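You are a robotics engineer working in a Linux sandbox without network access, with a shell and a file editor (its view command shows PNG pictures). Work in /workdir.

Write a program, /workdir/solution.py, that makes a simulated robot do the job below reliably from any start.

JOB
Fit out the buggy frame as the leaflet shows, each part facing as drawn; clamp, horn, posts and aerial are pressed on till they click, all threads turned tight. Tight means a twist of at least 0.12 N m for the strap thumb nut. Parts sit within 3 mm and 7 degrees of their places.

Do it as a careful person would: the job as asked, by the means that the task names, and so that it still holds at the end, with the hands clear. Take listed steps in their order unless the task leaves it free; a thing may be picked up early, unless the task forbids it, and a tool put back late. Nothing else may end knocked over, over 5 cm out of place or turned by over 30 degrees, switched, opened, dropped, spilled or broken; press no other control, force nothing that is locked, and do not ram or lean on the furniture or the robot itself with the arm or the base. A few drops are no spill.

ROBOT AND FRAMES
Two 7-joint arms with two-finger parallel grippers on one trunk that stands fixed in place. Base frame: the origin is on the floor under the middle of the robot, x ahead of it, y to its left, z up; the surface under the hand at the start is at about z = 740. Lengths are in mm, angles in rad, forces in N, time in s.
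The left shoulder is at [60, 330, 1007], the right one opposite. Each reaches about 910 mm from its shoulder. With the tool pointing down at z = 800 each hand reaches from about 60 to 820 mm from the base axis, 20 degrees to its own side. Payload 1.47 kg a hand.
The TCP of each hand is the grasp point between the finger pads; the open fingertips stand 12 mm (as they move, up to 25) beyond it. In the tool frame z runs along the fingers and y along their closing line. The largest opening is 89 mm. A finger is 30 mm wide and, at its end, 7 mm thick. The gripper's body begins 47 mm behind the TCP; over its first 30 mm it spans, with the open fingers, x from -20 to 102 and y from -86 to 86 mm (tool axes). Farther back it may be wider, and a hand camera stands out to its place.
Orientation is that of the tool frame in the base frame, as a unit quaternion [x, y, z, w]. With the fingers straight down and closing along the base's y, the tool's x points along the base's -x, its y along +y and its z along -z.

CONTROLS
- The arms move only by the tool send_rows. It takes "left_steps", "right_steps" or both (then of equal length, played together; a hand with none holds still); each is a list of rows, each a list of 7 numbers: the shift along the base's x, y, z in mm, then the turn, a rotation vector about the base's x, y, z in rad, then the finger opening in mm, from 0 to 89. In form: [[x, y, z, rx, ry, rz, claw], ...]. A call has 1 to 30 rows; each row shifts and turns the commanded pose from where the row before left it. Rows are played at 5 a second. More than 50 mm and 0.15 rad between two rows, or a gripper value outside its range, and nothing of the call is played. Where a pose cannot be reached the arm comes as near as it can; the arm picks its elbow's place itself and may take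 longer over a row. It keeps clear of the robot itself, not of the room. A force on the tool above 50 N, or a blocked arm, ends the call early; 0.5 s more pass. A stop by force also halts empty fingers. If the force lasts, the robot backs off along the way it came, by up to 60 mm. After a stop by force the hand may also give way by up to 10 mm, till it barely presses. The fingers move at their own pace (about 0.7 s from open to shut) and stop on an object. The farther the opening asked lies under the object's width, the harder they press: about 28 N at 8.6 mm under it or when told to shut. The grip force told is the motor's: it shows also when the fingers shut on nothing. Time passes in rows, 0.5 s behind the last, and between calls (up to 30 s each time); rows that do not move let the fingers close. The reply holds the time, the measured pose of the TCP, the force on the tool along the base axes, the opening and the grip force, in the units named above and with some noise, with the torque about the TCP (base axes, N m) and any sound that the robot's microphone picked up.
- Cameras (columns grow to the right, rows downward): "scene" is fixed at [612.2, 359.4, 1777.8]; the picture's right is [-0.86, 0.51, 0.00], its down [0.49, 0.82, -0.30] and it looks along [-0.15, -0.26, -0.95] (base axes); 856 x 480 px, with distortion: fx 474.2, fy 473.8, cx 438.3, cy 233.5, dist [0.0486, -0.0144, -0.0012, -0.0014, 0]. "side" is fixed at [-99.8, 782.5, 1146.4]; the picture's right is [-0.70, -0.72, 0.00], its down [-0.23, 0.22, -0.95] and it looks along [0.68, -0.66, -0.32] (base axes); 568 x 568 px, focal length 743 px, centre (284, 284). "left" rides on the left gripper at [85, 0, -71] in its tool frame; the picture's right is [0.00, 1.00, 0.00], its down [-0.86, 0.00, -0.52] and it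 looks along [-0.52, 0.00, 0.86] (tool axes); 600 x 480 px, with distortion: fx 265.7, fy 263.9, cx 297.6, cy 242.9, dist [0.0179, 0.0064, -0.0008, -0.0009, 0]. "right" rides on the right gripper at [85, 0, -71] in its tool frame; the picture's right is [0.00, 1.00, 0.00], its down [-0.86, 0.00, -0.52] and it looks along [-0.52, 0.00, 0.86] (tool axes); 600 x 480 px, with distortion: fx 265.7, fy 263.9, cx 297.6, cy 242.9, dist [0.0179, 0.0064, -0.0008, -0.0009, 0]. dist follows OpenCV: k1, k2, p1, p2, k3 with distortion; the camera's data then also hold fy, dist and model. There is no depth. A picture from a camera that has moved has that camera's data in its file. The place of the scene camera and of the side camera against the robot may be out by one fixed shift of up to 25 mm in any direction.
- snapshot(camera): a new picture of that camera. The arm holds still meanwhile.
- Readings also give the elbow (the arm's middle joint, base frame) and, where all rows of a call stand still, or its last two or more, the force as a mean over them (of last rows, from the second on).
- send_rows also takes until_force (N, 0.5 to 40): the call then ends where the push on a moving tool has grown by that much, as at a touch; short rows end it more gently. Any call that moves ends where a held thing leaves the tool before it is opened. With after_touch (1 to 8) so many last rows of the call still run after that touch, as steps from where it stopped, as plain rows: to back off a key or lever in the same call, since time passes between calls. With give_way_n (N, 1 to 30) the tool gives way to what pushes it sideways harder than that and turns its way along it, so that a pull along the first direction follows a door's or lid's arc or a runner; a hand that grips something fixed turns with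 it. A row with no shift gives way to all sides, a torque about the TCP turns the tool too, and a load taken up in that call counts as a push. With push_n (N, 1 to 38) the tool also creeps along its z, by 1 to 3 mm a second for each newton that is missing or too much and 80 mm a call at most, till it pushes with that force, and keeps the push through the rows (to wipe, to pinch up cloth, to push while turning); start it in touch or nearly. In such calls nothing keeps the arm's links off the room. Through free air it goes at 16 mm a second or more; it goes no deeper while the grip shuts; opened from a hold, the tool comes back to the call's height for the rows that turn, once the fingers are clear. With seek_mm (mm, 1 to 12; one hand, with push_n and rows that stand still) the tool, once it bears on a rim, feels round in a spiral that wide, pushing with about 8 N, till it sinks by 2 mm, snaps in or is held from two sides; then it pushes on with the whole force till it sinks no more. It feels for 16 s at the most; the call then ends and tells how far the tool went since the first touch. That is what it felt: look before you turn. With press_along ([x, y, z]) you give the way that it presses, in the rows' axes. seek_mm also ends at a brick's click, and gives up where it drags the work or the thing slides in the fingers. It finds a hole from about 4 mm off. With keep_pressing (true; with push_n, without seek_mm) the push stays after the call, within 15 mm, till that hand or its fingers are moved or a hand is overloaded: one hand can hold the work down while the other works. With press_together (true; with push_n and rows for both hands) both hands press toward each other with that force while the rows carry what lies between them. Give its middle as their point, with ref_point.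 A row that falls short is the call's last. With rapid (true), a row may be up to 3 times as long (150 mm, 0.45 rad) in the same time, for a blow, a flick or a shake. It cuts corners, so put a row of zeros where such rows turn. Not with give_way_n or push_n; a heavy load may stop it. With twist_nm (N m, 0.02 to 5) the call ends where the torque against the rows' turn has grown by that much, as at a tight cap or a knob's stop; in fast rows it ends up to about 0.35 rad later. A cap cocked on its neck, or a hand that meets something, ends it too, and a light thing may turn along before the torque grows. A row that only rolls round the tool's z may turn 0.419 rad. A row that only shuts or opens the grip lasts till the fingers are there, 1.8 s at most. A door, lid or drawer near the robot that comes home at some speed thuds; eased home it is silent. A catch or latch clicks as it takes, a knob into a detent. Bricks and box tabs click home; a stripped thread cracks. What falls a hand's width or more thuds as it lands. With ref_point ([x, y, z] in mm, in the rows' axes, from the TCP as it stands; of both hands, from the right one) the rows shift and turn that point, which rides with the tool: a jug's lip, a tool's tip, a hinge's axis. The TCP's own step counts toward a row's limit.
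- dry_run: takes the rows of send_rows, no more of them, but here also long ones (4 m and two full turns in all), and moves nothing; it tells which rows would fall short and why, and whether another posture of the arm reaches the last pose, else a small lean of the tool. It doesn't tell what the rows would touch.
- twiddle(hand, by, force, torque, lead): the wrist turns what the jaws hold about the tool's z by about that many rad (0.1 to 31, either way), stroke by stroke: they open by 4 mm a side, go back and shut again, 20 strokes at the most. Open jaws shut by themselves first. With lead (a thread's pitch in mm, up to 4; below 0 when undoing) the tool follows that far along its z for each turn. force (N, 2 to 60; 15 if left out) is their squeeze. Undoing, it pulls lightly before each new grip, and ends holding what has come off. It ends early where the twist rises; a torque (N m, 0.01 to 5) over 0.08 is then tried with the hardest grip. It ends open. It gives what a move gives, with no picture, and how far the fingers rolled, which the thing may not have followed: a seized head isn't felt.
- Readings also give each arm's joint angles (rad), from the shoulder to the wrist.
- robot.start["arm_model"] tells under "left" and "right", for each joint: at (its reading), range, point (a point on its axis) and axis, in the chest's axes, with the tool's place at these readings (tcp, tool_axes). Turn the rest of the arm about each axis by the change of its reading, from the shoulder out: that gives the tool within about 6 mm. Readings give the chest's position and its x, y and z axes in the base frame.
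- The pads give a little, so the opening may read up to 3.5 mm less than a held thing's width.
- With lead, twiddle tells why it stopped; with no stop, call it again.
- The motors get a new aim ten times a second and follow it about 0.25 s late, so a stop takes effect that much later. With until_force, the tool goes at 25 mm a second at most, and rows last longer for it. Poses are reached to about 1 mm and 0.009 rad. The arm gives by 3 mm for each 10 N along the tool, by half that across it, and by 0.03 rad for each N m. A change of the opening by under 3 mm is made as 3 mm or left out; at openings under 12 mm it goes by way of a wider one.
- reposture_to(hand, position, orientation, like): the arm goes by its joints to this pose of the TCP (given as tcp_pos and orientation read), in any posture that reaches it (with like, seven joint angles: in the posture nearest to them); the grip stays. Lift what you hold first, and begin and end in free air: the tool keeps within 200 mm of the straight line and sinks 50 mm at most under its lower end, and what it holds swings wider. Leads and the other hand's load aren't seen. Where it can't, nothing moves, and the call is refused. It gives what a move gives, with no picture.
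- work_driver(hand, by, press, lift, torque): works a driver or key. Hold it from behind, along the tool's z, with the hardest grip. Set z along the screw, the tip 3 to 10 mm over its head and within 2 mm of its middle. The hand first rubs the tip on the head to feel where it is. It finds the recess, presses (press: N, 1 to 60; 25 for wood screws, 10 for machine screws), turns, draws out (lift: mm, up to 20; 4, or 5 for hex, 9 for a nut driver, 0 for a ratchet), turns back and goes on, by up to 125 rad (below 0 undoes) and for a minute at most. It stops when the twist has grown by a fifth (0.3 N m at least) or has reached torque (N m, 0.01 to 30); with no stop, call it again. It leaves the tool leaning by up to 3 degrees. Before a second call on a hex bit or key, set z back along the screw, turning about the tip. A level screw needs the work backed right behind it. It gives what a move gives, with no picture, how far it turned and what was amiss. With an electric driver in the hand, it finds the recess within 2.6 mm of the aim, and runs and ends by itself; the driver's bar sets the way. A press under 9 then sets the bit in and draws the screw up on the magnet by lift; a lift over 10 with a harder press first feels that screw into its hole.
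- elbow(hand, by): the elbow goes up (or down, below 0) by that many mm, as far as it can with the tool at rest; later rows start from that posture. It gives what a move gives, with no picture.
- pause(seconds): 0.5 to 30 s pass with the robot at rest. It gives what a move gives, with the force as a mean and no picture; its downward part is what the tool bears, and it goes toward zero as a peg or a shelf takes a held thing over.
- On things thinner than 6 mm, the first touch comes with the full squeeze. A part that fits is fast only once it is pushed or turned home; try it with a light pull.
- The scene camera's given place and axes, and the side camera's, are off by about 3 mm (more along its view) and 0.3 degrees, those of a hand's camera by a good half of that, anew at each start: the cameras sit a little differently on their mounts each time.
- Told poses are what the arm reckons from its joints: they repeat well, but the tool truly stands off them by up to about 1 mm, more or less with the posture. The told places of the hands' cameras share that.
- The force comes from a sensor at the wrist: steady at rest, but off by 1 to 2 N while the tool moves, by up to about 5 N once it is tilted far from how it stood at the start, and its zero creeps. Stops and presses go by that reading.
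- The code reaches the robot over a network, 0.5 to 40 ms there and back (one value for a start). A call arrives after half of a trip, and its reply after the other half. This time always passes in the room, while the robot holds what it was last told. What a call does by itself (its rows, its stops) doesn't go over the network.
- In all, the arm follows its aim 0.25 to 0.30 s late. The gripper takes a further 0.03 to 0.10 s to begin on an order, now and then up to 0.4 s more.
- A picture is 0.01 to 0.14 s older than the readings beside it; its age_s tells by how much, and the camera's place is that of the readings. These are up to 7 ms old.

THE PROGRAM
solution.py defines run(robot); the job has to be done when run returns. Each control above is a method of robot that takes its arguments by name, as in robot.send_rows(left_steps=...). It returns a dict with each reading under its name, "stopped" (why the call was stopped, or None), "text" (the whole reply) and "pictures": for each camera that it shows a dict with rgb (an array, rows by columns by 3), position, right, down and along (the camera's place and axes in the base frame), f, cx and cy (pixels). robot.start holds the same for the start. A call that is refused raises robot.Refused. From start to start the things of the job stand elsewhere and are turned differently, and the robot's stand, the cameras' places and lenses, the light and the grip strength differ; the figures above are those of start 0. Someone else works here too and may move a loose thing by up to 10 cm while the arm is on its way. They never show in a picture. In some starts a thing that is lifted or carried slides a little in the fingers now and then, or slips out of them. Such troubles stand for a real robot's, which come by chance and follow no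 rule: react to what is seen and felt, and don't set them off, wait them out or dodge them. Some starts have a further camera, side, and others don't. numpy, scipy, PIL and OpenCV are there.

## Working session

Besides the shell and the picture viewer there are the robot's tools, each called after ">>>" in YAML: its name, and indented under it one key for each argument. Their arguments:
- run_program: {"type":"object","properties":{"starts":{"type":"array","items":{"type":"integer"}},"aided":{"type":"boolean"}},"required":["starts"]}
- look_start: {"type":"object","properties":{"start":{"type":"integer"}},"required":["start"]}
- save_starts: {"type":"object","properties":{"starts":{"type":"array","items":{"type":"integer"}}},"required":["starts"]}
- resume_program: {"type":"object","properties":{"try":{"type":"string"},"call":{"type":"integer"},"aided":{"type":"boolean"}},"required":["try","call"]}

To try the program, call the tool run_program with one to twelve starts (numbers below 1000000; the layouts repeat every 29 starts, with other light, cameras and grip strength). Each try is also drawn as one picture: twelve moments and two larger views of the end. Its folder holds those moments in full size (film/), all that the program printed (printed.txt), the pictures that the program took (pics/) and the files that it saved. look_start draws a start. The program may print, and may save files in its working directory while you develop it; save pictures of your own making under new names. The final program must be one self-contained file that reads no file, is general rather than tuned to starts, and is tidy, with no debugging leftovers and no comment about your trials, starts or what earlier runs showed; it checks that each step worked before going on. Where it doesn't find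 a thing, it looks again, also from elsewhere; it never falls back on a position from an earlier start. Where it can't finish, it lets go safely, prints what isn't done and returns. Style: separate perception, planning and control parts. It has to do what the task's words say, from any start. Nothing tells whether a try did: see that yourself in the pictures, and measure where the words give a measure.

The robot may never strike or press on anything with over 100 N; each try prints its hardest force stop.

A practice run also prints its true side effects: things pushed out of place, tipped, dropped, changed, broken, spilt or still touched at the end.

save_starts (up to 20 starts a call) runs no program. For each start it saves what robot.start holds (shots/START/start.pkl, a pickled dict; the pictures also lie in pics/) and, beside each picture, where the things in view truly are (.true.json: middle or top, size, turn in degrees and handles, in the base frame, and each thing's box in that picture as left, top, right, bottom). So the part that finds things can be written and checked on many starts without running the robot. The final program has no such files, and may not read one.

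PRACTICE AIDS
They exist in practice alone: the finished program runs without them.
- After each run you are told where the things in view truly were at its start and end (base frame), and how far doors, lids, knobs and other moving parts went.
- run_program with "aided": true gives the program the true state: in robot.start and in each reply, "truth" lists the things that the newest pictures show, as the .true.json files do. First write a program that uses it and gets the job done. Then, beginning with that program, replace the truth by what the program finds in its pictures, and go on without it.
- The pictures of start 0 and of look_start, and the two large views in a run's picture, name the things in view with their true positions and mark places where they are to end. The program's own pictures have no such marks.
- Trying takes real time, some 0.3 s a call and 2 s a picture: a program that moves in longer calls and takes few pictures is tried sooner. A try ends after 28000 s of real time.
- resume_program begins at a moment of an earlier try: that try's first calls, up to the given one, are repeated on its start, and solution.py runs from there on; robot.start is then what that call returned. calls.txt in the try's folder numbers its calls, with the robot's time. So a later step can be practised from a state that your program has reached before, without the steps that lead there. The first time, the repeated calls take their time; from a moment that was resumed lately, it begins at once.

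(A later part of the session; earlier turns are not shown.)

```bash
cd /workdir; cat dev/src/d_search.py
```

```text
@dataclass(eq=False)
class Thing:
    name: str
    place: np.ndarray = None
    score: float = 0.0
    seated: bool = False

    @property
    def kind(self):
        return KINDS[self.name]

    @property
    def body(self):
        return self.kind.shape, self.place

    @property
    def middle(self):
        return carry(self.place, self.kind.shape.middle)

    def misfit(self, seat):
        """How far it is off a seat: in mm at its middle, and as an angle."""
        nearest = min(self.kind.variants(seat), key=lambda place: angle_between(place, self.place))
        angle = angle_between(nearest, self.place)
        if self.kind.turns == ROUND:
            angle = np.arccos(np.clip(seat[:3, 2] @ self.place[:3, 2], -1, 1))
        return np.linalg.norm(self.middle - carry(nearest, self.kind.shape.middle)), angle


def likeness(shape, places, view, span=0.0):
    """Of poses with one middle, slid level by up to span, the one most like the view in colour.

    Gives that likeness, from 0 to 1, and the pose.
    """
    middle = carry(places[0], shape.middle)
    sight, distance = unit(middle - view.eye), np.linalg.norm(middle - view.eye)
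    first = unit(np.cross(view.place[:3, 1], sight))
    pitch = max(shape.grain, 0.7 * distance / view.focal[0])
    inner = int(shape.radius / np.sqrt(max(1 - (shape.radius / distance) ** 2, 0.4)) / pitch) + 4
    slide = int(span / pitch)
    ticks = np.arange(-inner - slide, inner + slide + 1) * pitch
    grid = middle + ticks[None, :, None] * first + ticks[:, None, None] * np.cross(sight, first)
    core = grid[slide:len(grid) - slide, slide:len(grid) - slide]
    rays = unit(core - view.eye).reshape(-1, 3)
    seen = view.read(view.open, grid)
    matches = {colour: seen * view.read(view.match(COLOUR_NAMES[colour]), grid) + (1 - seen) * 0.4
               for colour in set(shape.colours)}
    best = -1.0, places[0]
    for place in places:
        _, colours, bodies = cast([(shape, place)], view.eye, rays)
        colours = np.where(bodies == 0, colours, -1).reshape(core.shape[:2])
        scores, total = 0, 1e-9
        for colour, match in matches.items():
            patch = np.uint8(colours == colour)
            if patch.any():
                ring = cv2.dilate(patch, np.ones((3, 3)), iterations=3) * (colours < 0)
                weight = np.sqrt(patch.sum())
                template = patch / patch.sum() - 0.7 * ring / max(ring.sum(), 1)
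                scores += weight * cv2.matchTemplate(match, np.float32(template), cv2.TM_CCORR)
                total += weight
        scores = np.atleast_2d(scores / total)
        row, column = np.unravel_index(scores.argmax(), scores.shape)
        if scores.max() > best[0]:
            ray = grid[inner + row, inner + column] - view.eye
            best = scores.max(), shifted(place, view.eye + ray * (middle[2] - view.eye[2]) / ray[2] - middle)
    return best


def best_views(points, views, most):
    """The views that show the points best: whole, near and from above."""
    merits = []
    for view in views:
        sight = points.mean(0) - view.eye
        shown = view.read(view.open, points[None]).mean() * (sight @ view.place[:3, 2] > 0)
        merits.append((shown > 0.4) * shown ** 3 * -sight[2] / (sight @ sight))
    return [views[i] for i in np.argsort(merits)[::-1][:most] if merits[i] > 0]


def few_points(shape, place, count=40):
    return carry(place, shape.skin[::len(shape.skin) // count + 1])


LYING = (3, 3, 0.2, 0.002, 0.002, 0.08)
LEANING = (3, 3, 4, 0.2, 0.2, 0.1)


def preference(views, first, second, others):
    """How clearly the views show the first bodies rather than the second ones, from -1 to 1."""
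    votes = [np.zeros(1)]
    for view in views:
        mask = view.covered(first + second, 0) * view.open
        stride = int(np.sqrt(mask.sum() / 3000)) + 1
        mask = mask[::stride, ::stride] > 0
        if mask.any():
            rays, colours = view.rays(stride * np.argwhere(mask)[:, ::-1]), np.zeros((2, *mask.shape), int)
            for image, bodies in zip(colours, (first, second)):
                image[mask] = cast(bodies + others, view.eye, rays)[1]
            differ = cv2.morphologyEx(np.uint8(colours[0] != colours[1]), cv2.MORPH_OPEN, np.ones((2, 2))) > 0
            matches = np.take_along_axis(np.array([view.match(name)[::stride, ::stride] for name in PALETTE]),
                                         colours, 0)
            votes.append((matches[0] - matches[1])[differ])
    votes = np.hstack(votes)
    return votes.sum() / (np.abs(votes).sum() + 0.03 * len(votes) + 5)


def judged(thing, views, others, freedom, expected=False):
    """The thing fitted to the views together, with a score from 0 to 1 for its outline and colours.

    If it is expected there, like colours round it do not count against it.
    """
    shape = thing.kind.shape
    fit = fit_pose(shape, thing.place, views, freedom, [view.gripper + others for view in views],
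                   slack=0.7 * (len(views) > 1))
    colours = np.mean([likeness(shape, [fit.place], view)[0] for view in views])
    if expected and colours < 0.7:
        colours = max(colours, 0.7 * preference(views, [(shape, fit.place)], [], others))
    odds = 0.85 if fit.place[2, 2] < -0.9 else 1.0  # a plain underside fits almost any face
    return Thing(thing.name, fit.place, odds * np.sqrt(fit.share * max(colours, 0)))


def fit_held(thing, view, pads, others):
    """Fits a thing that is held at a point between the pads; also gives by about how much it slid down."""
    line = view.tool[:3, 1]
    down = unit(line * line[2] - Z)
    pivot, choices = carry(inverse(thing.place), pads), []
    for slide, tip in ((0, 0), (4.5, 0), (9, 0), (0, 0.35), (0, -0.35), (0, 0.7), (0, -0.7)):
        if tip and max(choice[1].share for choice in choices) > 0.4:
            break
        start = shifted(turned(thing.place, tip * line, pads), slide * down)
        axes = np.array([np.cross(line, down), line, down]).T if slide else view.tool[:3, :3]
        freedom = (0.5, 0.6, 1.5, 0.012, 0.02, 0.015) if slide else (1.5, 0.6, 0.15, 0.012, 0.05, 0.015)
        fit = fit_pose(thing.kind.shape, start, [view], freedom, [view.gripper + others], axes, pivot, 10)
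        aside = (carry(fit.place, pivot) - carry(start, pivot)) @ axes[:, 0]
        choices.append((fit.share - 0.02 * aside ** 2 - 0.12 * bool(slide or tip) - 0.005 * slide, fit, slide))
    return max(choices, key=lambda choice: choice[0])[1:]


class Chart:
    """A grid of square cells over the table."""

    def __init__(self, cell):
        self.cell, self.corner = cell, np.array([120.0, -760.0])
        self.size = int(900 / cell), int(1380 / cell)
        self.centres = self.corner + cell * (np.dstack(np.indices(self.size)) + 0.5)

    def index(self, points):
        cells = ((points[..., :2] - self.corner) / self.cell).astype(int)
        return np.clip(cells[..., 0], 0, self.size[0] - 1), np.clip(cells[..., 1], 0, self.size[1] - 1)

    def at_level(self, level):
        return np.dstack([self.centres, np.broadcast_to(level, self.size)])

    def grown(self, image, by):
        width = 2 * int(round(by / self.cell)) + 1
        return cv2.dilate(image, cv2.getStructuringElement(cv2.MORPH_ELLIPSE, (width, width)))

    def blurred(self, image, by):
        return cv2.GaussianBlur(image, (0, 0), by / self.cell)

    def heights(self, bodies, level):
        """The height of the highest body over each cell."""
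        heights = np.full(self.size, level, np.float32)
        solids = [carry(place, np.vstack([s.bottom, s.top])) for shape, place in bodies for s in shape.solids]
        for corners in sorted(solids, key=lambda corners: corners[:, 2].max()):
            cells = np.rint(16 * ((corners[:, :2] - self.corner) / self.cell - 0.5)).astype(np.int32)
            cv2.fillConvexPoly(heights, cv2.convexHull(cells[:, ::-1].copy()), corners[:, 2].max(), shift=4)
        return heights

    def shrunk(self, image, by):
        return image.max() - self.grown(image.max() - image, by)

    def patches(self, image, area):
        """The connected patches of an image that are larger than area."""
        _, labels, stats, _ = cv2.connectedComponentsWithStats(image, connectivity=4)
        return image * (stats[labels, cv2.CC_STAT_AREA] * self.cell ** 2 > area)

    def around(self, point, radius):
        return np.float32(np.linalg.norm(self.centres - point[:2], axis=-1) < radius)


ROUGH, FINE = Chart(4.0), Chart(1.0)
CLUTTER = 45  # the height taken for things that are not known


def search(name, rests, views, region, levels, known, most):
    """Things of a kind that the views show in a region of the rough chart, the likeliest first.

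    levels holds the height that a thing would rest at over each cell, known the other bodies.
    """
    kind, guesses = KINDS[name], []
    shape = kind.shape
    alike = GREYS if kind.key in GREYS else [kind.key]
    unknown = [view.open * (1 - view.covered(known, 1, alike)) for view in views]
    evidences = {}
    for down in rests:
        lying = kind.resting(down, 0, 0, 0, 0)
        keyed = carry(lying, shape.skin[shape.skin_colours == COLOUR_NAMES.index(kind.key)])
        height = 5 * round(np.median(keyed[:, 2]) / 5)
        if height not in evidences:
            grid = ROUGH.at_level(levels + height)
            evidences[height] = region * (
                sum(view.read(view.match(kind.key) * mask, grid) for view, mask in zip(views, unknown))
                / np.maximum(sum(view.read(view.open, grid) for view in views), 1))
        reach = np.linalg.norm(carry(lying, shape.corners)[:, :2], axis=1).max()
        spread = max(0.8 * np.sqrt(keyed[:, :2].var(0).sum()), 5)
        bumps = ROUGH.blurred(evidences[height], spread) - ROUGH.blurred(evidences[height], 2 * spread)
        peaks = np.argwhere((bumps == ROUGH.grown(bumps, 8)) & (bumps > max(0.02, 0.15 * bumps.max())))
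        period = 2 * np.pi
        if abs(unit(down)[2]) > 0.999:
            period /= kind.turns if kind.turns < ROUND else np.inf
        yaws = np.linspace(0, period, int(period * reach / (3 * shape.grain)) + 1, endpoint=False)
        for cell in sorted(map(tuple, peaks), key=lambda cell: -bumps[cell])[:most]:
            places = [kind.resting(down, *ROUGH.centres[cell], levels[cell], yaw) for yaw in yaws]
            span = 0.4 * reach + np.hypot(*keyed.mean(0)[:2]) + 8
            for view in best_views(few_points(shape, places[0]), views, 2):
                score, place = likeness(shape, places, view, span)
                guesses.append(Thing(name, place, score))
    guesses.sort(key=lambda thing: -thing.score)
    found = []
    for guess in guesses[:6]:
        near = best_views(few_points(shape, guess.place), views, 3)
        if near and guess.score > max(0.25, 0.6 * guesses[0].score):
            fits = sorted((judged(guess, [view], known, LYING) for view in near), key=lambda thing: -thing.score)
            found.append(Thing(name, fits[0].place, np.mean([thing.score for thing in fits[:2]])))
    return sorted(found, key=lambda thing: -thing.score)


def overlap(a, b):
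    """The share of the smaller of two things that lies in or at the other, as seen from above."""
    a, b = sorted((a, b), key=lambda thing: thing.kind.shape.radius)
    hull = cv2.convexHull(np.float32(carry(b.place, b.kind.shape.corners)[:, :2]))
    return np.mean([cv2.pointPolygonTest(hull, (x, y), False) > 0 for x, y, _ in few_points(*a.body)])


class Scene:
    """What is known of the table and of the things on it."""

    def __init__(self, views, level):
        self.level, self.things, self.leaflets = level, [], []
        self.lost = {}  # for each name, the places where such a thing went missing
        self.unknown = np.full(ROUGH.size, level, np.float32)
        self.bare = self.bare_table(views)
        self.top = cv2.fillConvexPoly(np.zeros_like(self.bare), cv2.convexHull(cv2.findNonZero(self.bare)), 1)

    def bodies(self, *without):
        return [thing.body for thing in self.things if thing not in without]

    def named(self, *names):
        return [thing for thing in self.things if thing.name in names]

    def forget(self, thing):
        self.things.remove(thing)
        self.lost.setdefault(thing.name, []).append(thing.middle)

    def seat(self, step):
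        """Where a step's part has to end; the horn goes where the servo really sits."""
        if step.name == "horn":
            servo = self.named("servo")[0].place
            return pose(carry(servo, SPLINE), self.named("frame")[0].place[:3, :3])
        return self.named("frame")[0].place @ step.seat

    def shown(self, views, images):
        """The cells where images of the views mostly say yes."""
        grid = ROUGH.at_level(self.level)
        seen = sum(view.read(view.open, grid) for view in views)
        return np.uint8(sum(view.read(view.open * image, grid) for view, image in zip(views, images))
                        > 0.4 * np.maximum(seen, 1))

    def bare_table(self, views):
        """The cells where the views show the table, or where known things hide it."""
        bare = self.shown(views, [np.maximum(view.match("table") - view.match("white"),
                                             view.covered(self.bodies() + self.leaflets, 3)) for view in views])
        return ROUGH.patches(cv2.morphologyEx(bare, cv2.MORPH_OPEN, np.ones((3, 3))), 1e5)

    def find(self, wanted, views, region, least, usual=True):
        """Adds those of the wanted things (names, repeated as often as they occur) that the views show."""
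        wanted, known = list(wanted), self.bodies()
        bases = self.named("rack", "cradle") if usual else self.things
        levels = ROUGH.heights([thing.body for thing in bases], self.level)
        found = [thing for name in dict.fromkeys(wanted) for thing in search(
            name, KINDS[name].rests[:KINDS[name].usual if usual else None], views, region, levels, known, 8)]
        added = []
        for thing in sorted(found, key=lambda thing: -thing.score):
            rivals = added + [other for other in self.things if other.kind.key == thing.kind.key]
            if thing.name in wanted and thing.score > least and all(overlap(thing, other) < 0.3 for other in rivals):
                wanted.remove(thing.name)
                added.append(thing)
        self.things += added
        explained = ROUGH.grown(ROUGH.heights([thing.body for thing in added], 0), 20) > 0
        self.unknown[explained & (self.unknown <= self.level + CLUTTER)] = self.level
        return added

    def take_stock(self, views):
        """Finds the frame, the stands and then the parts: first where they are usually laid out."""
        for name in ("frame", "rack", "cradle"):
            self.find([name], views, self.top, 0.45)
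        self.find_leaflets(views)
        self.map_table(views)
        racked = ROUGH.heights([thing.body for thing in self.named("rack")], 0) > 0
        self.find([name for name in self.missing() if name in RACKED], views, racked, 0.45)
        for frame in self.named("frame"):
            near = self.usable * ROUGH.around(frame.middle, 460)
            near *= np.abs(ROUGH.centres[..., 1] - frame.middle[1]) < 380
            for region, least in ((near, 0.6), (self.usable, 0.65), (near, 0.5)):
                self.find(self.missing(), views, region, least)
        self.map_table(views)

    def missing(self):
        names = [step.name for step in STEPS]
        for thing in self.named(*names):
            names.remove(thing.name)
        return names

    def find_leaflets(self, views):
        """Finds the leaflets' stands, each by a straight stretch of the near edge of all that is paper."""
        paper = self.shown(views, [view.match("white") * (1 - view.covered(self.bodies(), 3)) for view in views])
        paper = ROUGH.grown(ROUGH.shrunk(ROUGH.grown(paper * ROUGH.shrunk(self.top, 20), 12), 20), 8)
        paper = ROUGH.patches(paper, 22000)
        columns = np.flatnonzero(paper.any(0))
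        front = ROUGH.at_level(self.level)[paper.argmax(0)[columns], columns]
        while len(front):
            lines = []
            for yaw in np.radians(np.arange(-30, 30, 0.5)):
                depth, along, _ = (front @ turn(Z * yaw)).T
                near = depth[np.maximum(6 - np.abs(depth - depth[:, None]), 0).sum(1).argmax()]
                on = np.flatnonzero(np.abs(depth - near) < 6)
                on = max(np.split(on, np.flatnonzero(np.diff(along[on]) > 60) + 1), key=len)
                lines.append(((6 - np.abs(depth[on] - near)).sum(), yaw, near, on, along[on]))
            _, yaw, near, on, along = max(lines, key=lambda line: line[0])
            if len(on) * ROUGH.cell < 120:
                break
            self.leaflets.append((leaflet_shape(along.min() - 4, along.max() + 4),
                                  pose(self.level * Z, turn(Z * yaw)) @ pose((near - 4) * X)))
            front = np.delete(front, np.s_[on[0]:on[-1] + 1], 0)

    def map_table(self, views):
        """Marks where things may lie, and guesses the height of all that is not known."""
        self.bare = self.bare_table(views)
        self.usable = ROUGH.grown(ROUGH.shrunk(ROUGH.grown(self.bare, 44), 44), 16)
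        self.unknown = np.float32(self.level + CLUTTER * (1 - self.bare) * ROUGH.shrunk(self.top, 20))
        for shape, place in self.leaflets:
            depth, along, _ = carry(inverse(place), ROUGH.at_level(self.level)).transpose(2, 0, 1)
            under = (depth > 0) & (along > shape.lows[0, 1]) & (along < shape.highs[0, 1])
            self.unknown[under] = self.level + np.minimum(10 + LEAFLET_SLOPE * depth[under], LEAFLET_HEIGHT)
            self.usable[under] = 0

    def ground(self, thing):
        """The heights of the table and of the larger things that a thing might lie on."""
        return ROUGH.heights([other.body for other in self.things
                              if other.kind.shape.radius > thing.kind.shape.radius], self.level)

    def unsettled(self, thing):
        """Whether a thing is at the edge of another, so that it may lean."""
        ground, skin = self.ground(thing), carry(thing.place, thing.kind.shape.skin)
        cells, heights = ROUGH.index(skin), skin[:, 2]
        return ((heights - ROUGH.grown(ground, 4)[cells]).min() < -2
                or (heights - ground[cells])[heights < heights.min() + 3].max() > 5)

    def refit(self, thing, views):
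        """Brings a thing's pose up to date from close views, its lean too if there are several."""
        others = self.bodies(thing)
        best = judged(thing, views, others, LYING, True)
        rivals = [Thing(thing.name, turned(best.place, np.pi * axis, best.middle))
                  for axis in (Z, best.place[:3, 0])[:1 + (best.place[2, 2] < -0.9)]]
        if best.score < 0.5:
            rivals += search(thing.name, thing.kind.rests, views, ROUGH.around(thing.middle, 30),
                             self.ground(thing), others, 2)[:2]
        for rival in rivals:
            rival = judged(rival, views, others, LYING, True)
            lead = rival.score - best.score
            needed = 0.3 * (best.place[2, 2] > -0.9)
            if lead > -0.15 and 2 * lead + preference(views, [rival.body], [best.body], others) > needed:
                best = rival
        lying, tilts = best, [np.zeros(3)] * (len(views) > 1)
        if tilts and thing.kind.shape.radius < 25:
            tilts += [angle * turn(Z * way * np.pi / 3) @ X for angle in (0.35, 0.8) for way in range(6)]
        for tilt in tilts:
            leaning = Thing(thing.name, turned(lying.place, tilt, lying.middle))
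            for _ in range(2):
                leaning = judged(leaning, views, others, LEANING, True)
            lowest = carry(leaning.place, thing.kind.shape.corners)[:, 2].min()
            if leaning.score > max(best.score, lying.score + 0.04) and lowest > self.level - 1.5:
                best = leaning
        if best.score < 0.38 or any(overlap(best, twin) > 0.5 for twin in self.named(thing.name) if twin is not thing):
            return False
        thing.place, thing.score = best.place, best.score
        return True

    def review(self, view, centre, *without):
        """Follows the loose things round a point that have moved, and forgets those that are gone."""
        for thing in self.named("rack", "cradle", *(step.name for step in STEPS)):
            if thing.seated or thing in without or np.linalg.norm(thing.middle - centre) > 160:
                continue
            nearer = [other.body for other in self.things
                      if other is not thing and other.middle[2] > thing.middle[2] - 3]
            shown = view.read(view.open * (1 - view.covered(nearer, 0)), few_points(*thing.body)[None]).mean()
            if shown > 0.75 and likeness(thing.kind.shape, [thing.place], view, 8)[0] < 0.2:
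                note("    review:", thing.name, "has moved")  # DEV
                self.forget(thing)
                self.find([thing.name], [view], ROUGH.around(thing.middle, 130), 0.55)

    def move_frame(self, place):
        """Moves the frame to a pose, and all that is seated on it."""
        change = place @ inverse(self.named("frame")[0].place)
        for thing in self.things:
            if thing.seated or thing.name == "frame":
                thing.place = change @ thing.place
```

```bash
cd /workdir; cat dev/src/e_planning.py; cat dev/hook.py; cat dev/build.sh dev/lg.sh
```

```text
# ======================================================================================
# Planning
# ======================================================================================

DOWN = np.diag([-1.0, 1.0, -1.0])


def tool_pose(position, yaw, lean=(0, 0, 0)):
    """A pose of the tool: turned by yaw from straight down, then leant by a rotation vector."""
    return pose(position, turn(lean) @ turn(Z * yaw) @ DOWN)


def lean_and_yaw(tool):
    across = np.cross(-Z, tool[:3, 2])
    lean = unit(across) * np.arccos(np.clip(-tool[2, 2], -1, 1))
    return lean, yaw_of(turn(-lean) @ tool[:3, :3] @ DOWN)


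class Arm:
    """The kinematics of one arm, in the postures that keep its elbow up."""

    def __init__(self, start, side):
        model = start["arm_model"][side]
        chest = pose(start["chest position"], np.array(start["chest axes"]).T)
        self.at = np.array(model["at"])
        self.low, self.high = (np.array(model["range"]) + [0.12, -0.12]).T
        self.points = carry(chest, model["point"])
        self.axes = unit(np.array(model["axis"]) @ chest[:3, :3].T)
        self.tool = chest @ pose(model["tcp"], np.array(model["tool_axes"]).T)
        self.shoulder = self.points[0]
        self.sense = np.sign(self.axes[0, 2])

    def forward(self, angles):
        """For many postures the tool's pose, and a point on each joint's axis and that axis."""
        moved = np.tile(np.eye(4), (len(angles), 1, 1))
        points, axes = [], []
        for point, axis, by in zip(self.points, self.axes, (angles - self.at).T):
            points.append(moved[:, :3, :3] @ point + moved[:, :3, 3])
            axes.append(moved[:, :3, :3] @ axis)
            step = np.tile(np.eye(4), (len(angles), 1, 1))
            step[:, :3, :3] = turn(np.outer(by, axis))
            step[:, :3, 3] = point - step[:, :3, :3] @ point
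            moved = moved @ step
        return moved @ self.tool, np.stack(points, 1), np.stack(axes, 1)

    def bearing(self, tools):
        """The direction from the shoulder to the wrist."""
        wrist = tools[..., :3, 3] - 250 * tools[..., :3, 2] - self.shoulder
        return np.arctan2(wrist[..., 1], wrist[..., 0])

    def solve(self, tools, span=638):
        """For many poses of the tool: the joint angles, and if they serve."""
        angles = np.tile([0, 0.1, 0, 1.7, 0, 1.2, 0], (len(tools), 1)).astype(float)
        angles[:, 0] = self.sense * self.bearing(tools)
        facing = np.arctan2(tools[:, 0, 1], -tools[:, 1, 1])
        angles[:, 6] = angles[:, 0] - self.sense * facing
        free = [0, 1, 3, 4, 5, 6]
        for _ in range(16):
            reached, points, axes = self.forward(angles)
            miss = np.hstack([tools[:, :3, 3] - reached[:, :3, 3],
                              300 * rotvec_of(tools[:, :3, :3] @ reached[:, :3, :3].transpose(0, 2, 1))])
            rates = np.dstack([np.cross(axes, reached[:, None, :3, 3] - points), 300 * axes])[:, free]
            step = np.linalg.solve(rates @ rates.transpose(0, 2, 1) + 100 * np.eye(6),
                                   rates @ miss[..., None])[..., 0]
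            angles[:, free] += step / np.maximum(np.abs(step).max(1, keepdims=True) / 0.5, 1)
        angles[:, 6] = wrapped(angles[:, 6])
        good = ((np.abs(miss).max(1) < 0.5) & np.all((angles > self.low) & (angles < self.high), 1)
                & (angles[:, 3] < 2.9) & (angles[:, 5] > 0.3) & (np.abs(angles[:, 4]) < 2.0)
                & (np.linalg.norm(points[:, 5] - self.shoulder, axis=1) < span))
        return angles, good

    def winding(self, start, angles, goal, goal_angles):
        """The change of yaw from start to goal that keeps the last joint within its range."""
        rough = (self.sense * (angles[6] - goal_angles[6])
                 + wrapped(self.bearing(goal) - self.bearing(start)))
        return rough + wrapped(lean_and_yaw(goal)[1] - lean_and_yaw(start)[1] - rough)


def between(start, goal, winding=None, step=40.0):
    """Poses of the tool, one for each row, that lead evenly from start to goal."""
    (lean, yaw), (last_lean, last_yaw) = lean_and_yaw(start), lean_and_yaw(goal)
    winding = wrapped(last_yaw - yaw) if winding is None else winding
    shift, tilt = goal[:3, 3] - start[:3, 3], last_lean - lean
    swing = np.hypot(winding, np.linalg.norm(tilt)) + 0.5 * np.linalg.norm(tilt)
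    count = int(np.ceil(max(np.linalg.norm(shift) / step, swing / 0.14) - 1e-4))
    return [tool_pose(start[:3, 3] + k * shift, yaw + k * winding, lean + k * tilt)
            for k in np.arange(1, count + 1) / max(count, 1)]


PLAY = 12    # how much wider than a thing the fingers come to it
RELEASE = 4  # and leave it


def pinch_grips(shape, point, line, width, ways, cost):
    """The grips at one pinch with the fingers pointing these ways: (tool's pose, width, how poor it is)."""
    skin = shape.skin[::len(shape.skin) // 400 + 1]
    for along, side in itertools.product(ways, (1, -1)):
        axes = np.array([np.cross(side * line, along), side * line, along]).T
        local = (skin - point) @ axes
        wide = local[np.abs(local[:, 1]) > width / 2 + 0.8]
        for depth, offset in itertools.product((4.5, 6, 7.5, 11), (0, 6, -6, 9, -9, 11, -11)):
            tcp = np.array([offset, 0, depth - fingertip(width)])
            if np.any((np.abs(wide[:, 0] - offset) < 17.5) & (wide[:, 2] < depth + 1.5)):
                continue
            behind = local[local[:, 2] < tcp[2] - 40] - tcp
            if min(part.distance(behind, 6).min(initial=6) for part in (PALM, CASING)) >= 6:
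                shallow = max(8 - min(depth - 1.8, 14.4 - abs(offset)), 0)
                yield pose(point + axes @ tcp, axes), width, cost + 0.5 * shallow + 0.05 * abs(offset) - 0.02 * depth


@functools.cache
def square_grips(name):
    """The grips, in a thing's axes, whose pads lie square on it."""
    kind, grips = KINDS[name], []
    for number, (point, line, width) in enumerate(kind.pinches):
        line = unit(line)
        ways = turn(np.outer(np.radians(np.arange(0, 360, 10)), line)) @ (-Z if abs(line[2]) < 0.9 else X)
        grips += pinch_grips(kind.shape, point, line, width, ways, number)
    return grips


def skew_grips(thing):
    """Grips that close level but askew on a thing as it lies: good for fetching it, not for seating it."""
    kind, up, grips = thing.kind, thing.place[2, :3], []
    for point, square, _ in kind.pinches:
        if abs(unit(square) @ up) > 0.3:
            continue
        skews = np.arange(-90, 90, 7.5) if kind.turns == ROUND and abs(up[2]) > 0.9 else np.arange(-45, 46, 7.5)
        for skew in np.radians(skews):
            across = turn(up * skew) @ unit(np.cross(up, square))
            line, offsets = np.cross(across, up), kind.shape.skin - point
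            extent = offsets[np.abs(offsets @ across) < 20] @ line
            ways = turn(np.outer(np.radians(np.arange(-60, 61, 5)), line)) @ -up
            grips += pinch_grips(kind.shape, point + line * (extent.max() + extent.min()) / 2, line,
                                 np.ptp(extent), ways, 3 * abs(skew))
    return [grip for grip in grips if grip[1] < 80]


def spread(solids, spacing):
    """Points on the faces and edges of solids, about so far apart."""
    shape = Shape(solids, spacing / 4)
    points = np.vstack([shape.edge_points, shape.skin])
    points = points[np.argsort(np.linalg.norm(wrapped(points, spacing), axis=1))]
    return np.vstack([shape.corners, points[np.unique(np.round(points / spacing), axis=0, return_index=True)[1]]])


class Terrain:
    """The heights of all that the gripper has to keep clear of."""

    FINGERS = np.vstack([FINGER.corners, FINGER.edge_points[::3]])
    LINKS = spread(LINK.solids, 12)
    BODY = spread(PALM.solids + CASING.solids + [peg("white", 0, 0, -290, -185, 55, sides=12)], 12)

    def __init__(self, scene, *without):
        unknown = cv2.resize(scene.unknown, FINE.size[::-1], interpolation=cv2.INTER_NEAREST)
        self.heights = np.maximum(FINE.heights(scene.bodies(*without), scene.level), unknown)
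        self.near, self.middling, self.wide = (cv2.dilate(self.heights, np.ones((size, size), np.uint8))
                                               for size in (3, 7, 17))

    @staticmethod
    def over(heights, tools, points):
        """For each pose of the tool, how high its lowest point is over the heights."""
        points = points @ tools[:, :3, :3].transpose(0, 2, 1) + tools[:, None, :3, 3]
        return (points[..., 2] - heights[FINE.index(points)]).min(1)

    def clearances(self, tools, openings, for_fingers, for_body):
        """How far the fingers, and the rest of the gripper, are over the heights given for them."""
        openings = np.broadcast_to(openings, len(tools))
        tips = np.c_[0 * openings, openings / 2, fingertip(openings)][:, None]
        fingers, links = (np.hstack([points + tips, (points + tips) * (1, -1, 1)])
                          for points in (self.FINGERS, self.LINKS))
        return (self.over(for_fingers, tools, fingers),
                np.minimum(self.over(for_body, tools, links), self.over(for_body, tools, self.BODY)))

    def gaps(self, tools, opening):
        """How far the whole gripper is over all that is near it."""
        return np.minimum(*self.clearances(tools, opening, self.wide, self.wide))

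    def admits(self, tools, widths, play, tight=False):
        """Whether the gripper can close at these poses, and come there with its fingers opened by play."""
        heights, spare = ((self.heights, self.middling), 0.3) if tight else ((self.near, self.wide), 1.0)
        good = np.ones(len(tools), bool)
        for back, wider in ((0, 0), (0, play), (12, play), (30, play), (60, play)):
            some = np.flatnonzero(good)
            fingers, body = self.clearances(tools[some] @ pose(-back * Z), np.minimum(widths[some] + wider, 89),
                                            *heights)
            good[some] = (fingers > 0.8 * spare) & (body > 5 * spare)
        return good

    def room(self, tool, width):
        """By how much the fingers can open round a thing at this pose; 0 if they hardly can."""
        return next((play for play in (PLAY, 8, 6, RELEASE)
                     if self.admits(tool[None], np.array([width]), play, tight=True)), 0)


@dataclass
class Leg:
    """One pick and put: by which hand, with which grip, and from and to which poses of the thing."""
    side: str
    grip: np.ndarray
    width: float
    source: np.ndarray
    target: np.ndarray
    cost: float
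    square: bool
    last: bool = True


class Stances:
    """For one arm and each grip, the best of some poses of a thing; closely checked only on demand."""

    def __init__(self, planner, side, places, play, extra=0.0, stiff=3):
        self.arm, self.places, self.play = planner.arms[side], np.array(places), play
        self.terrain, self.grips, self.widths = planner.terrain, planner.grips, planner.widths
        tools = self.places[:, None] @ planner.grips
        tilt = np.arccos(np.clip(-tools[..., 2, 2], -1, 1))
        roll = np.abs(tools[..., 2, 1])
        span = np.linalg.norm(tools[..., :3, 3] - 250 * tools[..., :3, 2] - self.arm.shoulder, axis=-1)
        lowest = (tools[..., 2, 3] + fingertip(planner.widths) * tools[..., 2, 2] - 13.5 * np.abs(tools[..., 2, 0])
                  - planner.widths / 2 * roll)
        good = ((tilt < 1.25) & (tools[..., 2, 0] > -0.7) & (span < 730) & (span > 170)
                & (lowest > planner.scene.level))
        self.costs = np.where(good, stiff * (tilt + 2 * roll) + np.maximum(span - 640, 0) / 60
                              + np.maximum(300 - span, 0) / 40 + np.reshape(extra, (-1, 1)), np.inf)
        self.sure = np.zeros(self.costs.shape, bool)
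        for failed in planner.shunned:
            off = np.abs(tools - failed)
            self.costs += 3 * ((off[..., :3, 3].max(-1) < 30) & (off[..., :3, :3].max((-1, -2)) < 0.25))

    def prefer(self, tool, extra):
        """Makes those poses cheaper that are turned like the tool."""
        self.costs += extra + 0.25 * (3 - np.einsum("pij,gjk,ik->pg", self.places[:, :3, :3],
                                                    self.grips[:, :3, :3], tool[:3, :3], optimize=True))

    def check(self, grips):
        """Tries the cheapest poses for these grips against the terrain and the arm's reach."""
        doubtful = np.where(self.sure[:, grips], np.inf, self.costs[:, grips])
        doubtful[np.argsort(np.argsort(doubtful, 0), 0) >= 4] = np.inf
        at, by = np.nonzero(doubtful < np.where(self.sure[:, grips], self.costs[:, grips], np.inf).min(0))
        by = grips[by]
        tools = self.places[at] @ self.grips[by]
        good = self.terrain.admits(tools, self.widths[by], min(self.play, 6), tight=True)
        for poses in (tools, tools + pose(40 * Z) - np.eye(4)):
            if good.any():
                good[good] = self.arm.solve(poses[good])[1]
        self.sure[at, by] = True
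        self.costs[at[~good], by[~good]] = np.inf
        self.costs[at[good], by[good]] += 4 * ~self.terrain.admits(tools[good], self.widths[by[good]], self.play)


class Planner:
    """Chooses hands, grips and resting places that take a thing to its seat."""

    def __init__(self, hands, scene, thing, step, shunned=(), square=True):
        """shunned are poses of the tool that went wrong before; square tells which grips to use."""
        self.scene, self.thing, self.step, self.shunned, self.square = scene, thing, step, shunned, square
        self.holder = next((hand for hand in hands.values() if hand.thing is thing), None)
        self.arms = {side: hand.arm for side, hand in hands.items() if self.holder in (None, hand)}
        self.terrain = Terrain(scene, thing)
        if self.holder:
            grips = [(inverse(self.holder.hold), self.holder.width, 0.0)]
        else:
            grips = square_grips(thing.name) if square else skew_grips(thing) or square_grips(thing.name)
        self.grips, self.widths, self.costs = map(np.array, zip(*grips))
        sources = thing.kind.variants(thing.place) if square and not self.holder else [thing.place]
        self.picks = self.stances(sources, PLAY)
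        for side, picks in self.picks.items():
            picks.prefer(hands[side].tool, 1.0 * hands[side].parked)
            if self.holder:
                picks.costs[:], picks.sure[:] = 0, True

    def stances(self, *details):
        return {side: Stances(self, side, *details) for side in self.arms}

    def seats(self):
        """The stances at the seat; a nut has to be held on the tool's axis to be turned."""
        seats = self.stances(self.thing.kind.variants(self.scene.seat(self.step)), RELEASE, 0, 5)
        if self.step.fastening == "thread":
            off_axis = np.linalg.norm(self.grips[:, :2, 3] + 15 * self.grips[:, :2, 2], axis=1)
            for stances in seats.values():
                stances.costs[:, (self.grips[:, 2, 2] > -0.997) | (off_axis > 2)] = np.inf
        return seats

    def leg(self, picks, puts):
        """The cheapest leg from one of the picks to one of the puts."""
        while True:
            totals = {side: self.costs + picks[side].costs.min(0) + puts[side].costs.min(0) for side in self.arms}
            side = min(totals, key=lambda side: totals[side].min())
            order = np.argsort(totals[side])[:min(40, np.isfinite(totals[side]).sum())]
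            if not len(order):
                return None
            ends = picks[side], puts[side]
            chosen = [end.costs[:, order[0]].argmin() for end in ends]
            doubtful = [end for end, at in zip(ends, chosen) if not end.sure[at, order[0]]]
            if not doubtful:
                source, target = (end.places[at] for end, at in zip(ends, chosen))
                return Leg(side, self.grips[order[0]], self.widths[order[0]], source, target,
                           totals[side][order[0]], self.square)
            doubtful[0].check(order)

    def spots(self):
        """Some free places on the table, the handiest first."""
        scene = self.scene
        free = scene.bare * ROUGH.shrunk(scene.top, 12) * (scene.unknown <= scene.level)
        free[ROUGH.heights(scene.bodies(self.thing), scene.level) > scene.level] = 0
        room = cv2.distanceTransform(free, cv2.DIST_L2, 5) * ROUGH.cell - max(self.thing.kind.shape.radius, 22)
        handy = np.array([420.0, 0.7 * scene.seat(self.step)[1, 3] + 0.3 * self.thing.middle[1]])
        costs = np.where(room > 8, np.linalg.norm(ROUGH.centres - handy, axis=-1) + 10 * np.maximum(30 - room, 0),
                         np.inf)
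        for _ in range(5):
            if np.isfinite(costs.min()):
                spot = ROUGH.centres[np.unravel_index(costs.argmin(), costs.shape)]
                costs[ROUGH.around(spot, 70) > 0] = np.inf
                yield spot

    def relay(self):
        """A leg to a place on the table from which the seat is easier to reach."""
        kind, level, fallback = self.thing.kind, self.scene.level, None
        yaws = np.arange(12) * np.pi / 6
        for down in sorted(kind.rests, key=lambda down: unit(down) @ self.step.seat[2, :3]):
            stands = kind.stands if np.array_equal(down, -Z) and kind.stands else [(down, 0, 0)]
            for spot in self.spots():
                puts = self.stances([kind.resting(tipped, *spot, level + drop, yaw)
                                     for yaw in yaws for tipped, drop, _ in stands],
                                    RELEASE, [cost for _ in yaws for _, _, cost in stands])
                while leg := self.leg(self.picks, puts):
                    leg.last, fallback = False, fallback or leg
                    if self.holder:
                        return leg
                    number = np.abs(puts[leg.side].places - leg.target).sum((1, 2)).argmin() // len(stands)
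                    rested = kind.resting(down, *spot, level, yaws[number])
                    if onward := self.leg(self.stances(kind.variants(rested), PLAY), self.seats):
                        leg.cost += onward.cost
                        return leg
                    for put in puts.values():
                        put.costs[number * len(stands):(number + 1) * len(stands)] = np.inf
        if fallback:
            fallback.cost = np.inf
        return fallback

    def fetch(self):
        """A leg that brings the thing to a handy place on the table, with the same side down."""
        kind = self.thing.kind
        down = min(kind.rests, key=lambda down: unit(down) @ self.thing.place[2, :3])
        for spot in self.spots():
            ways = list(itertools.product((0, 4, 12) if self.holder else (0,), np.arange(8) * np.pi / 4))
            puts = [kind.resting(down, *spot, self.scene.level + drop, yaw) for drop, yaw in ways]
            if leg := self.leg(self.picks, self.stances(puts, RELEASE, [2 * drop for drop, _ in ways])):
                leg.last = False
                return leg
        return None

    def plan(self):
        """The next leg: straight to the seat, unless that is awkward and a stop on the way makes it easy."""
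        if not self.square:
            return self.fetch()
        direct = self.leg(self.picks, self.seats)
        if direct and (direct.cost < 13 or self.holder):
            return direct
        relay = self.relay()
        return direct if direct and (not relay or direct.cost < relay.cost + 2) else relay


def vantage(hands, terrain, point, distance, earlier):
    """The handiest side and pose of the tool to see a point from, other than from earlier places."""
    best = np.inf, None, None
    for hand in hands:
        outward = unit(np.cross(point - hand.arm.shoulder, Z))
        tools = np.array([tool_pose(point, yaw, lean * outward) for yaw in np.arange(12) * np.pi / 6
                          for lean in (0, 0.3, 0.6)])
        eyes = point - distance * tools[:, :3, :3] @ unit((-0.35, 0, 1))
        tools[:, :3, 3] = eyes - tools[:, :3, :3] @ hand.camera.mount[:3, 3]
        sights = point + np.linspace(0.3, 1, 12)[:, None, None] * (eyes - point)
        angles, good = hand.arm.solve(tools)
        good &= terrain.gaps(tools, 89) > 20
        good &= np.all(sights[..., 2] > terrain.heights[FINE.index(sights)], 0)
        costs = np.abs(angles - hand.angles).max(1) + hand.parked + 6 * (1 + tools[:, 2, 2])
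        for eye in earlier:
            costs += 12 * np.maximum(0.6 - np.linalg.norm(unit(eyes - point) - unit(eye - point), axis=1), 0)
        costs[~good] = np.inf
        best = min(best, (costs.min(), hand, tools[costs.argmin()]), key=lambda choice: choice[0])
    return best[1:]


def over_crown(arm, crown):
    """The steepest pose of the tool in reach that has the near end of the shut fingertips on a point."""
    reach = crown - arm.shoulder
    tools = np.array([tool_pose(crown, np.arctan2(reach[1], reach[0]), lean * unit(np.cross(reach, Z)))
                      @ pose((-10, 0, 0.7 - fingertip(0))) for lean in np.arange(0, 0.6, 0.05)])
    return tools[arm.solve(tools + pose(40 * Z) - np.eye(4))[1].argmax()]


def rows_along(corners):
    """Poses of the tool, one for each row, through corners given as (pose, change of yaw to it)."""
    return [tool for (start, _), (goal, winding) in zip(corners, corners[1:])
            for tool in between(start, goal, winding)]


def way(arm, start, angles, goal, opening, load, terrain):
    """Poses of the tool from start to goal over the things, and round the leaflets if need be."""
    winding = arm.winding(start, angles, goal, arm.solve(goal[None])[0][0])
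    (lean, yaw), (last_lean, _) = lean_and_yaw(start), lean_and_yaw(goal)
    best = np.inf, None
    for rise, pull, slant in itertools.product((0, 25, 50, 80, 120, 170, 230), (0, 70, 150, 250), (0, 1)):
        cruise = min(start[2, 3], goal[2, 3]) + rise
        ends = [np.r_[tool[:2, 3], max(tool[2, 3], cruise)] for tool in (start, goal)]
        inner = [end + unit((arm.shoulder - end) * (1, 0.3, 0)) * min(pull, max(end[0] - 380, 0)) for end in ends]
        corners = [(start, 0)] + [(tool_pose(place, yaw, lean), 0) for place in (ends[0], inner[0])[slant:]]
        corners += [(tool_pose(place, yaw + winding, last_lean), by)
                    for place, by in ((inner[1], winding), (ends[1], 0))[:2 - slant]] + [(goal, 0)]
        tools = rows_along(corners)
        if len(tools) + slant >= best[0] or (slant and not pull):
            continue
        halves = np.array([goal] + [half for a, b in zip([start] + tools, tools) for half in between(a, b, step=14)])
        gaps = terrain.gaps(halves, opening)
        if load is not None:
            gaps = np.minimum(gaps, terrain.over(terrain.wide, halves, load))
        aside = np.minimum(*(np.linalg.norm(halves[:, :2, 3] - tool[:2, 3], axis=1)
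                             + 100 * np.abs(halves[:, :3, :3] - tool[:3, :3]).max((1, 2)) for tool in (start, goal)))
        cost = len(tools) + slant + 5 * np.where(aside > 2, np.minimum(18, 4 + aside / 2) - gaps, 0).max(initial=0)
        if cost < best[0]:
            cost += 50 * (~arm.solve(np.array(tools + [goal]), 646)[1]).sum()
            best = min(best, (cost, tools), key=lambda pair: pair[0])
    return best[1]


# ---- dev hook (not part of the final program)
import pickle as _pk, traceback as _tb, time as _time, builtins as _b
np.set_printoptions(suppress=True,linewidth=200)
_looks=[]; _job=[]; _log=open('log.txt','w'); _calls=[0]
def note(*a,end='\n'): _b.print(*a,end=end,file=_log,flush=True)
def print(*a,**k): note('\n!!',*a,f'(call {_calls[0]})'); _b.print(*[str(x)[:110] for x in a],**k)
def note_fit(name,fit,before,near):
    change=fit.place@inverse(before)
    note(f"{name} {fit.share:.2f}/{fit.count}",*(carry(change,near)-near).round(1),"|",*np.degrees(rotvec_of(change[:3,:3])).round(1),end="; ")
def brief(r): return ' / '.join(l for l in r['text'].split('\n') if not l.startswith(('left_','right_','chest','clock','truth','left joints','right joints')))[:500]
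_TRUE={'servo':'steering servo','receiver':'receiver','controller':'speed controller','motor':'buggy motor','pack':'drive pack','horn':'servo horn','clamp':'motor clamp','buffer':'front buffer','strap':'pack strap','brace':'buffer brace','nut':'strap thumb nut','tall stay':'tall blue damper stay','short stay':'short red damper stay','post':'body post'}
_truth=[[]]
def true_places(job,thing):
    T=[t for t in _truth[0] if t['name']==_TRUE.get(thing.name)]
    if not T: return ''
    t=min(T,key=lambda t:np.linalg.norm(thing.middle-t['centre']))
    c=carry(thing.place,thing.kind.shape.corners); tilt=np.degrees(np.arccos(np.clip(thing.place[2,2],-1,1)))
    return f"TRUE {(t['centre']-thing.middle).round(1)} tilt {t.get('tilt')}/{tilt:.0f} yaw {t['yaw']}/{np.degrees(yaw_of(thing.place)):.0f}"
class _Counting:
    def __init__(s,robot,start): s._r=robot; s.start=start; s.Refused=robot.Refused
    def __getattr__(s,name):
        f=getattr(s._r,name)
        def g(**k):
            _calls[0]+=1
            r=f(**k)
            if r.get('truth'): _truth[0]=r['truth']
            if r.get('heard') and r['heard']!='snap': note(f'[call {_calls[0]} heard {r["heard"]}]')
            if r.get('stopped') and not any(w in r['stopped'] for w in ('as much as was asked','it sank and bears','torque asked')): note(f'[call {_calls[0]} {name} stopped: {r["stopped"]}]')
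            return r
        return g
def _state(hand):
    sc=_job[0].scene
    return dict(things=[(t.name,t.place.copy(),t.score,t.seated) for t in sc.things] if sc else [],
                held=sc.things.index(hand.thing) if hand.thing else None,hold=None if hand.hold is None else hand.hold.copy())
_look=Hand.look
def _hlook(self):
    cam=copy.copy(self.camera)
    v=_look(self)
    _looks.append(dict(side=self.side,mount=cam.mount,table=cam.table,window=cam.window,opening=self.opening,tool=self.tool,angles=self.angles,before=_state(self),truth=_truth[0]))
    note(f'#{len(_looks)-1}',end=' ')
    return v
Hand.look=_hlook
_play=Hand.play
def _hplay(self,*a,**k):
    if _looks and 'after' not in _looks[-1]: _looks[-1]['after']=_state(_job[0].hands[_looks[-1]['side']])
    return _play(self,*a,**k)
Hand.play=_hplay
def _scene_dict(sc): return dict({k:v for k,v in sc.__dict__.items() if k!='things'},leaflets=[(a.lows[0,1],a.highs[0,1],p) for a,p in sc.leaflets]) if sc else None
def _plain(r): return {k:v for k,v in r.items() if k!='pictures'}
_init=Job.__init__
_saved=_pk.load(open(RESUME,'rb')) if RESUME else None
def _jinit(self,robot):
    _init(self,_Counting(robot,_saved['start'] if _saved else robot.start)); _job.append(self)
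Job.__init__=_jinit
def _checkpoint(job,label):
    hands={s:dict(cam=h.camera.__dict__,reply=_plain(h.reply),parked=h.parked,claw=h.claw) for s,h in job.hands.items()}
    _pk.dump(dict(start=_plain(job.robot.start),calls=_calls[0],scene=_scene_dict(job.scene),hands=hands,done=_done,
                  things=[(t.name,t.place,t.score,t.seated) for t in job.scene.things]),open(f'state{label}.pkl','wb'))
    note(f'<<state{label} call {_calls[0]} clock {max(h.reply["clock"] for h in job.hands.values())} real {_time.time()-_t0:.0f} cpu {_time.process_time():.0f}>>')
_done=[]; _t0=_time.time()
_survey=Job.survey
def _hsurvey(self):
    if not _saved:
        _survey(self); note('missing',self.scene.missing()); return _checkpoint(self,'S')
    _calls[0]=_saved['calls']; _done.extend(_saved['done'])
    self.scene=Scene.__new__(Scene); self.scene.__dict__.update(_saved['scene']); self.scene.leaflets=[(leaflet_shape(a,b),p) for a,b,p in self.scene.leaflets]; self.scene.things=[Thing(*t) for t in _saved['things']]
    for t in self.scene.things: t.place=pose(t.place[:3,3],Rotation.from_matrix(t.place[:3,:3]).as_matrix())
    for s,h in self.hands.items():
        d=_saved['hands'][s]; h.camera.__dict__.update(d['cam']); h.read(d['reply']); h.parked,h.claw=d['parked'],d['claw']
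Job.survey=_hsurvey
_fit=Job.fit
def _hfit(self,step):
    i=[k for k,s in enumerate(STEPS) if s is step][0]
    if i in _done or (ONLY is not None and i not in ONLY): return
    _fit(self,step); _done.append(i); _checkpoint(self,i)
Job.fit=_hfit
_run=run
def run(robot):
    try: _run(robot)
    except Exception: note(_tb.format_exc()); _b.print(_tb.format_exc()[-300:])
    finally:
        if _looks and 'after' not in _looks[-1]: _looks[-1]['after']=_state(_job[0].hands[_looks[-1]['side']])
        _pk.dump((_looks,_scene_dict(_job[0].scene),_plain(_job[0].robot.start)),open('looks.pkl','wb'))
# build.sh            -> final program (lines marked "# DEV" are left out)
# build.sh dev [RESUME [ONLY]] -> with the hook
cd /workdir
if [ -z "$1" ]; then cat dev/src/*.py | grep -v '# DEV$' > solution.py
else cat dev/src/*.py > solution.py
  R=None; [ -n "$2" ] && [ "$2" != "-" ] && R="'/workdir/runs/$2.pkl'"
  printf '\n\nRESUME=%s\nONLY=%s\n' "$R" "${3:-None}" >> solution.py; cat dev/hook.py >> solution.py; [ -n "$EXTRA" ] && cat dev/$EXTRA >> solution.py
fi
python3 -c "import ast;ast.parse(open('/workdir/solution.py').read())"; wc -l solution.py
# lg.sh RUN from to : the log between two steps, short
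f=$(ls -d /workdir/runs/*start$1 | tail -1)/log.txt
awk -v a="<<state$2 " -v b="<<state$3 " 'index($0,a){p=1} p{print} index($0,b){exit}' $f | grep -v '^ease\|^$' | sed -E 's/ \/ stopped in row.*as was asked.*//; s/slid [^;]*; //; s/ \| [^;]*;/;/g; s/\/0 / /' | cut -c1-${W:-200}
```

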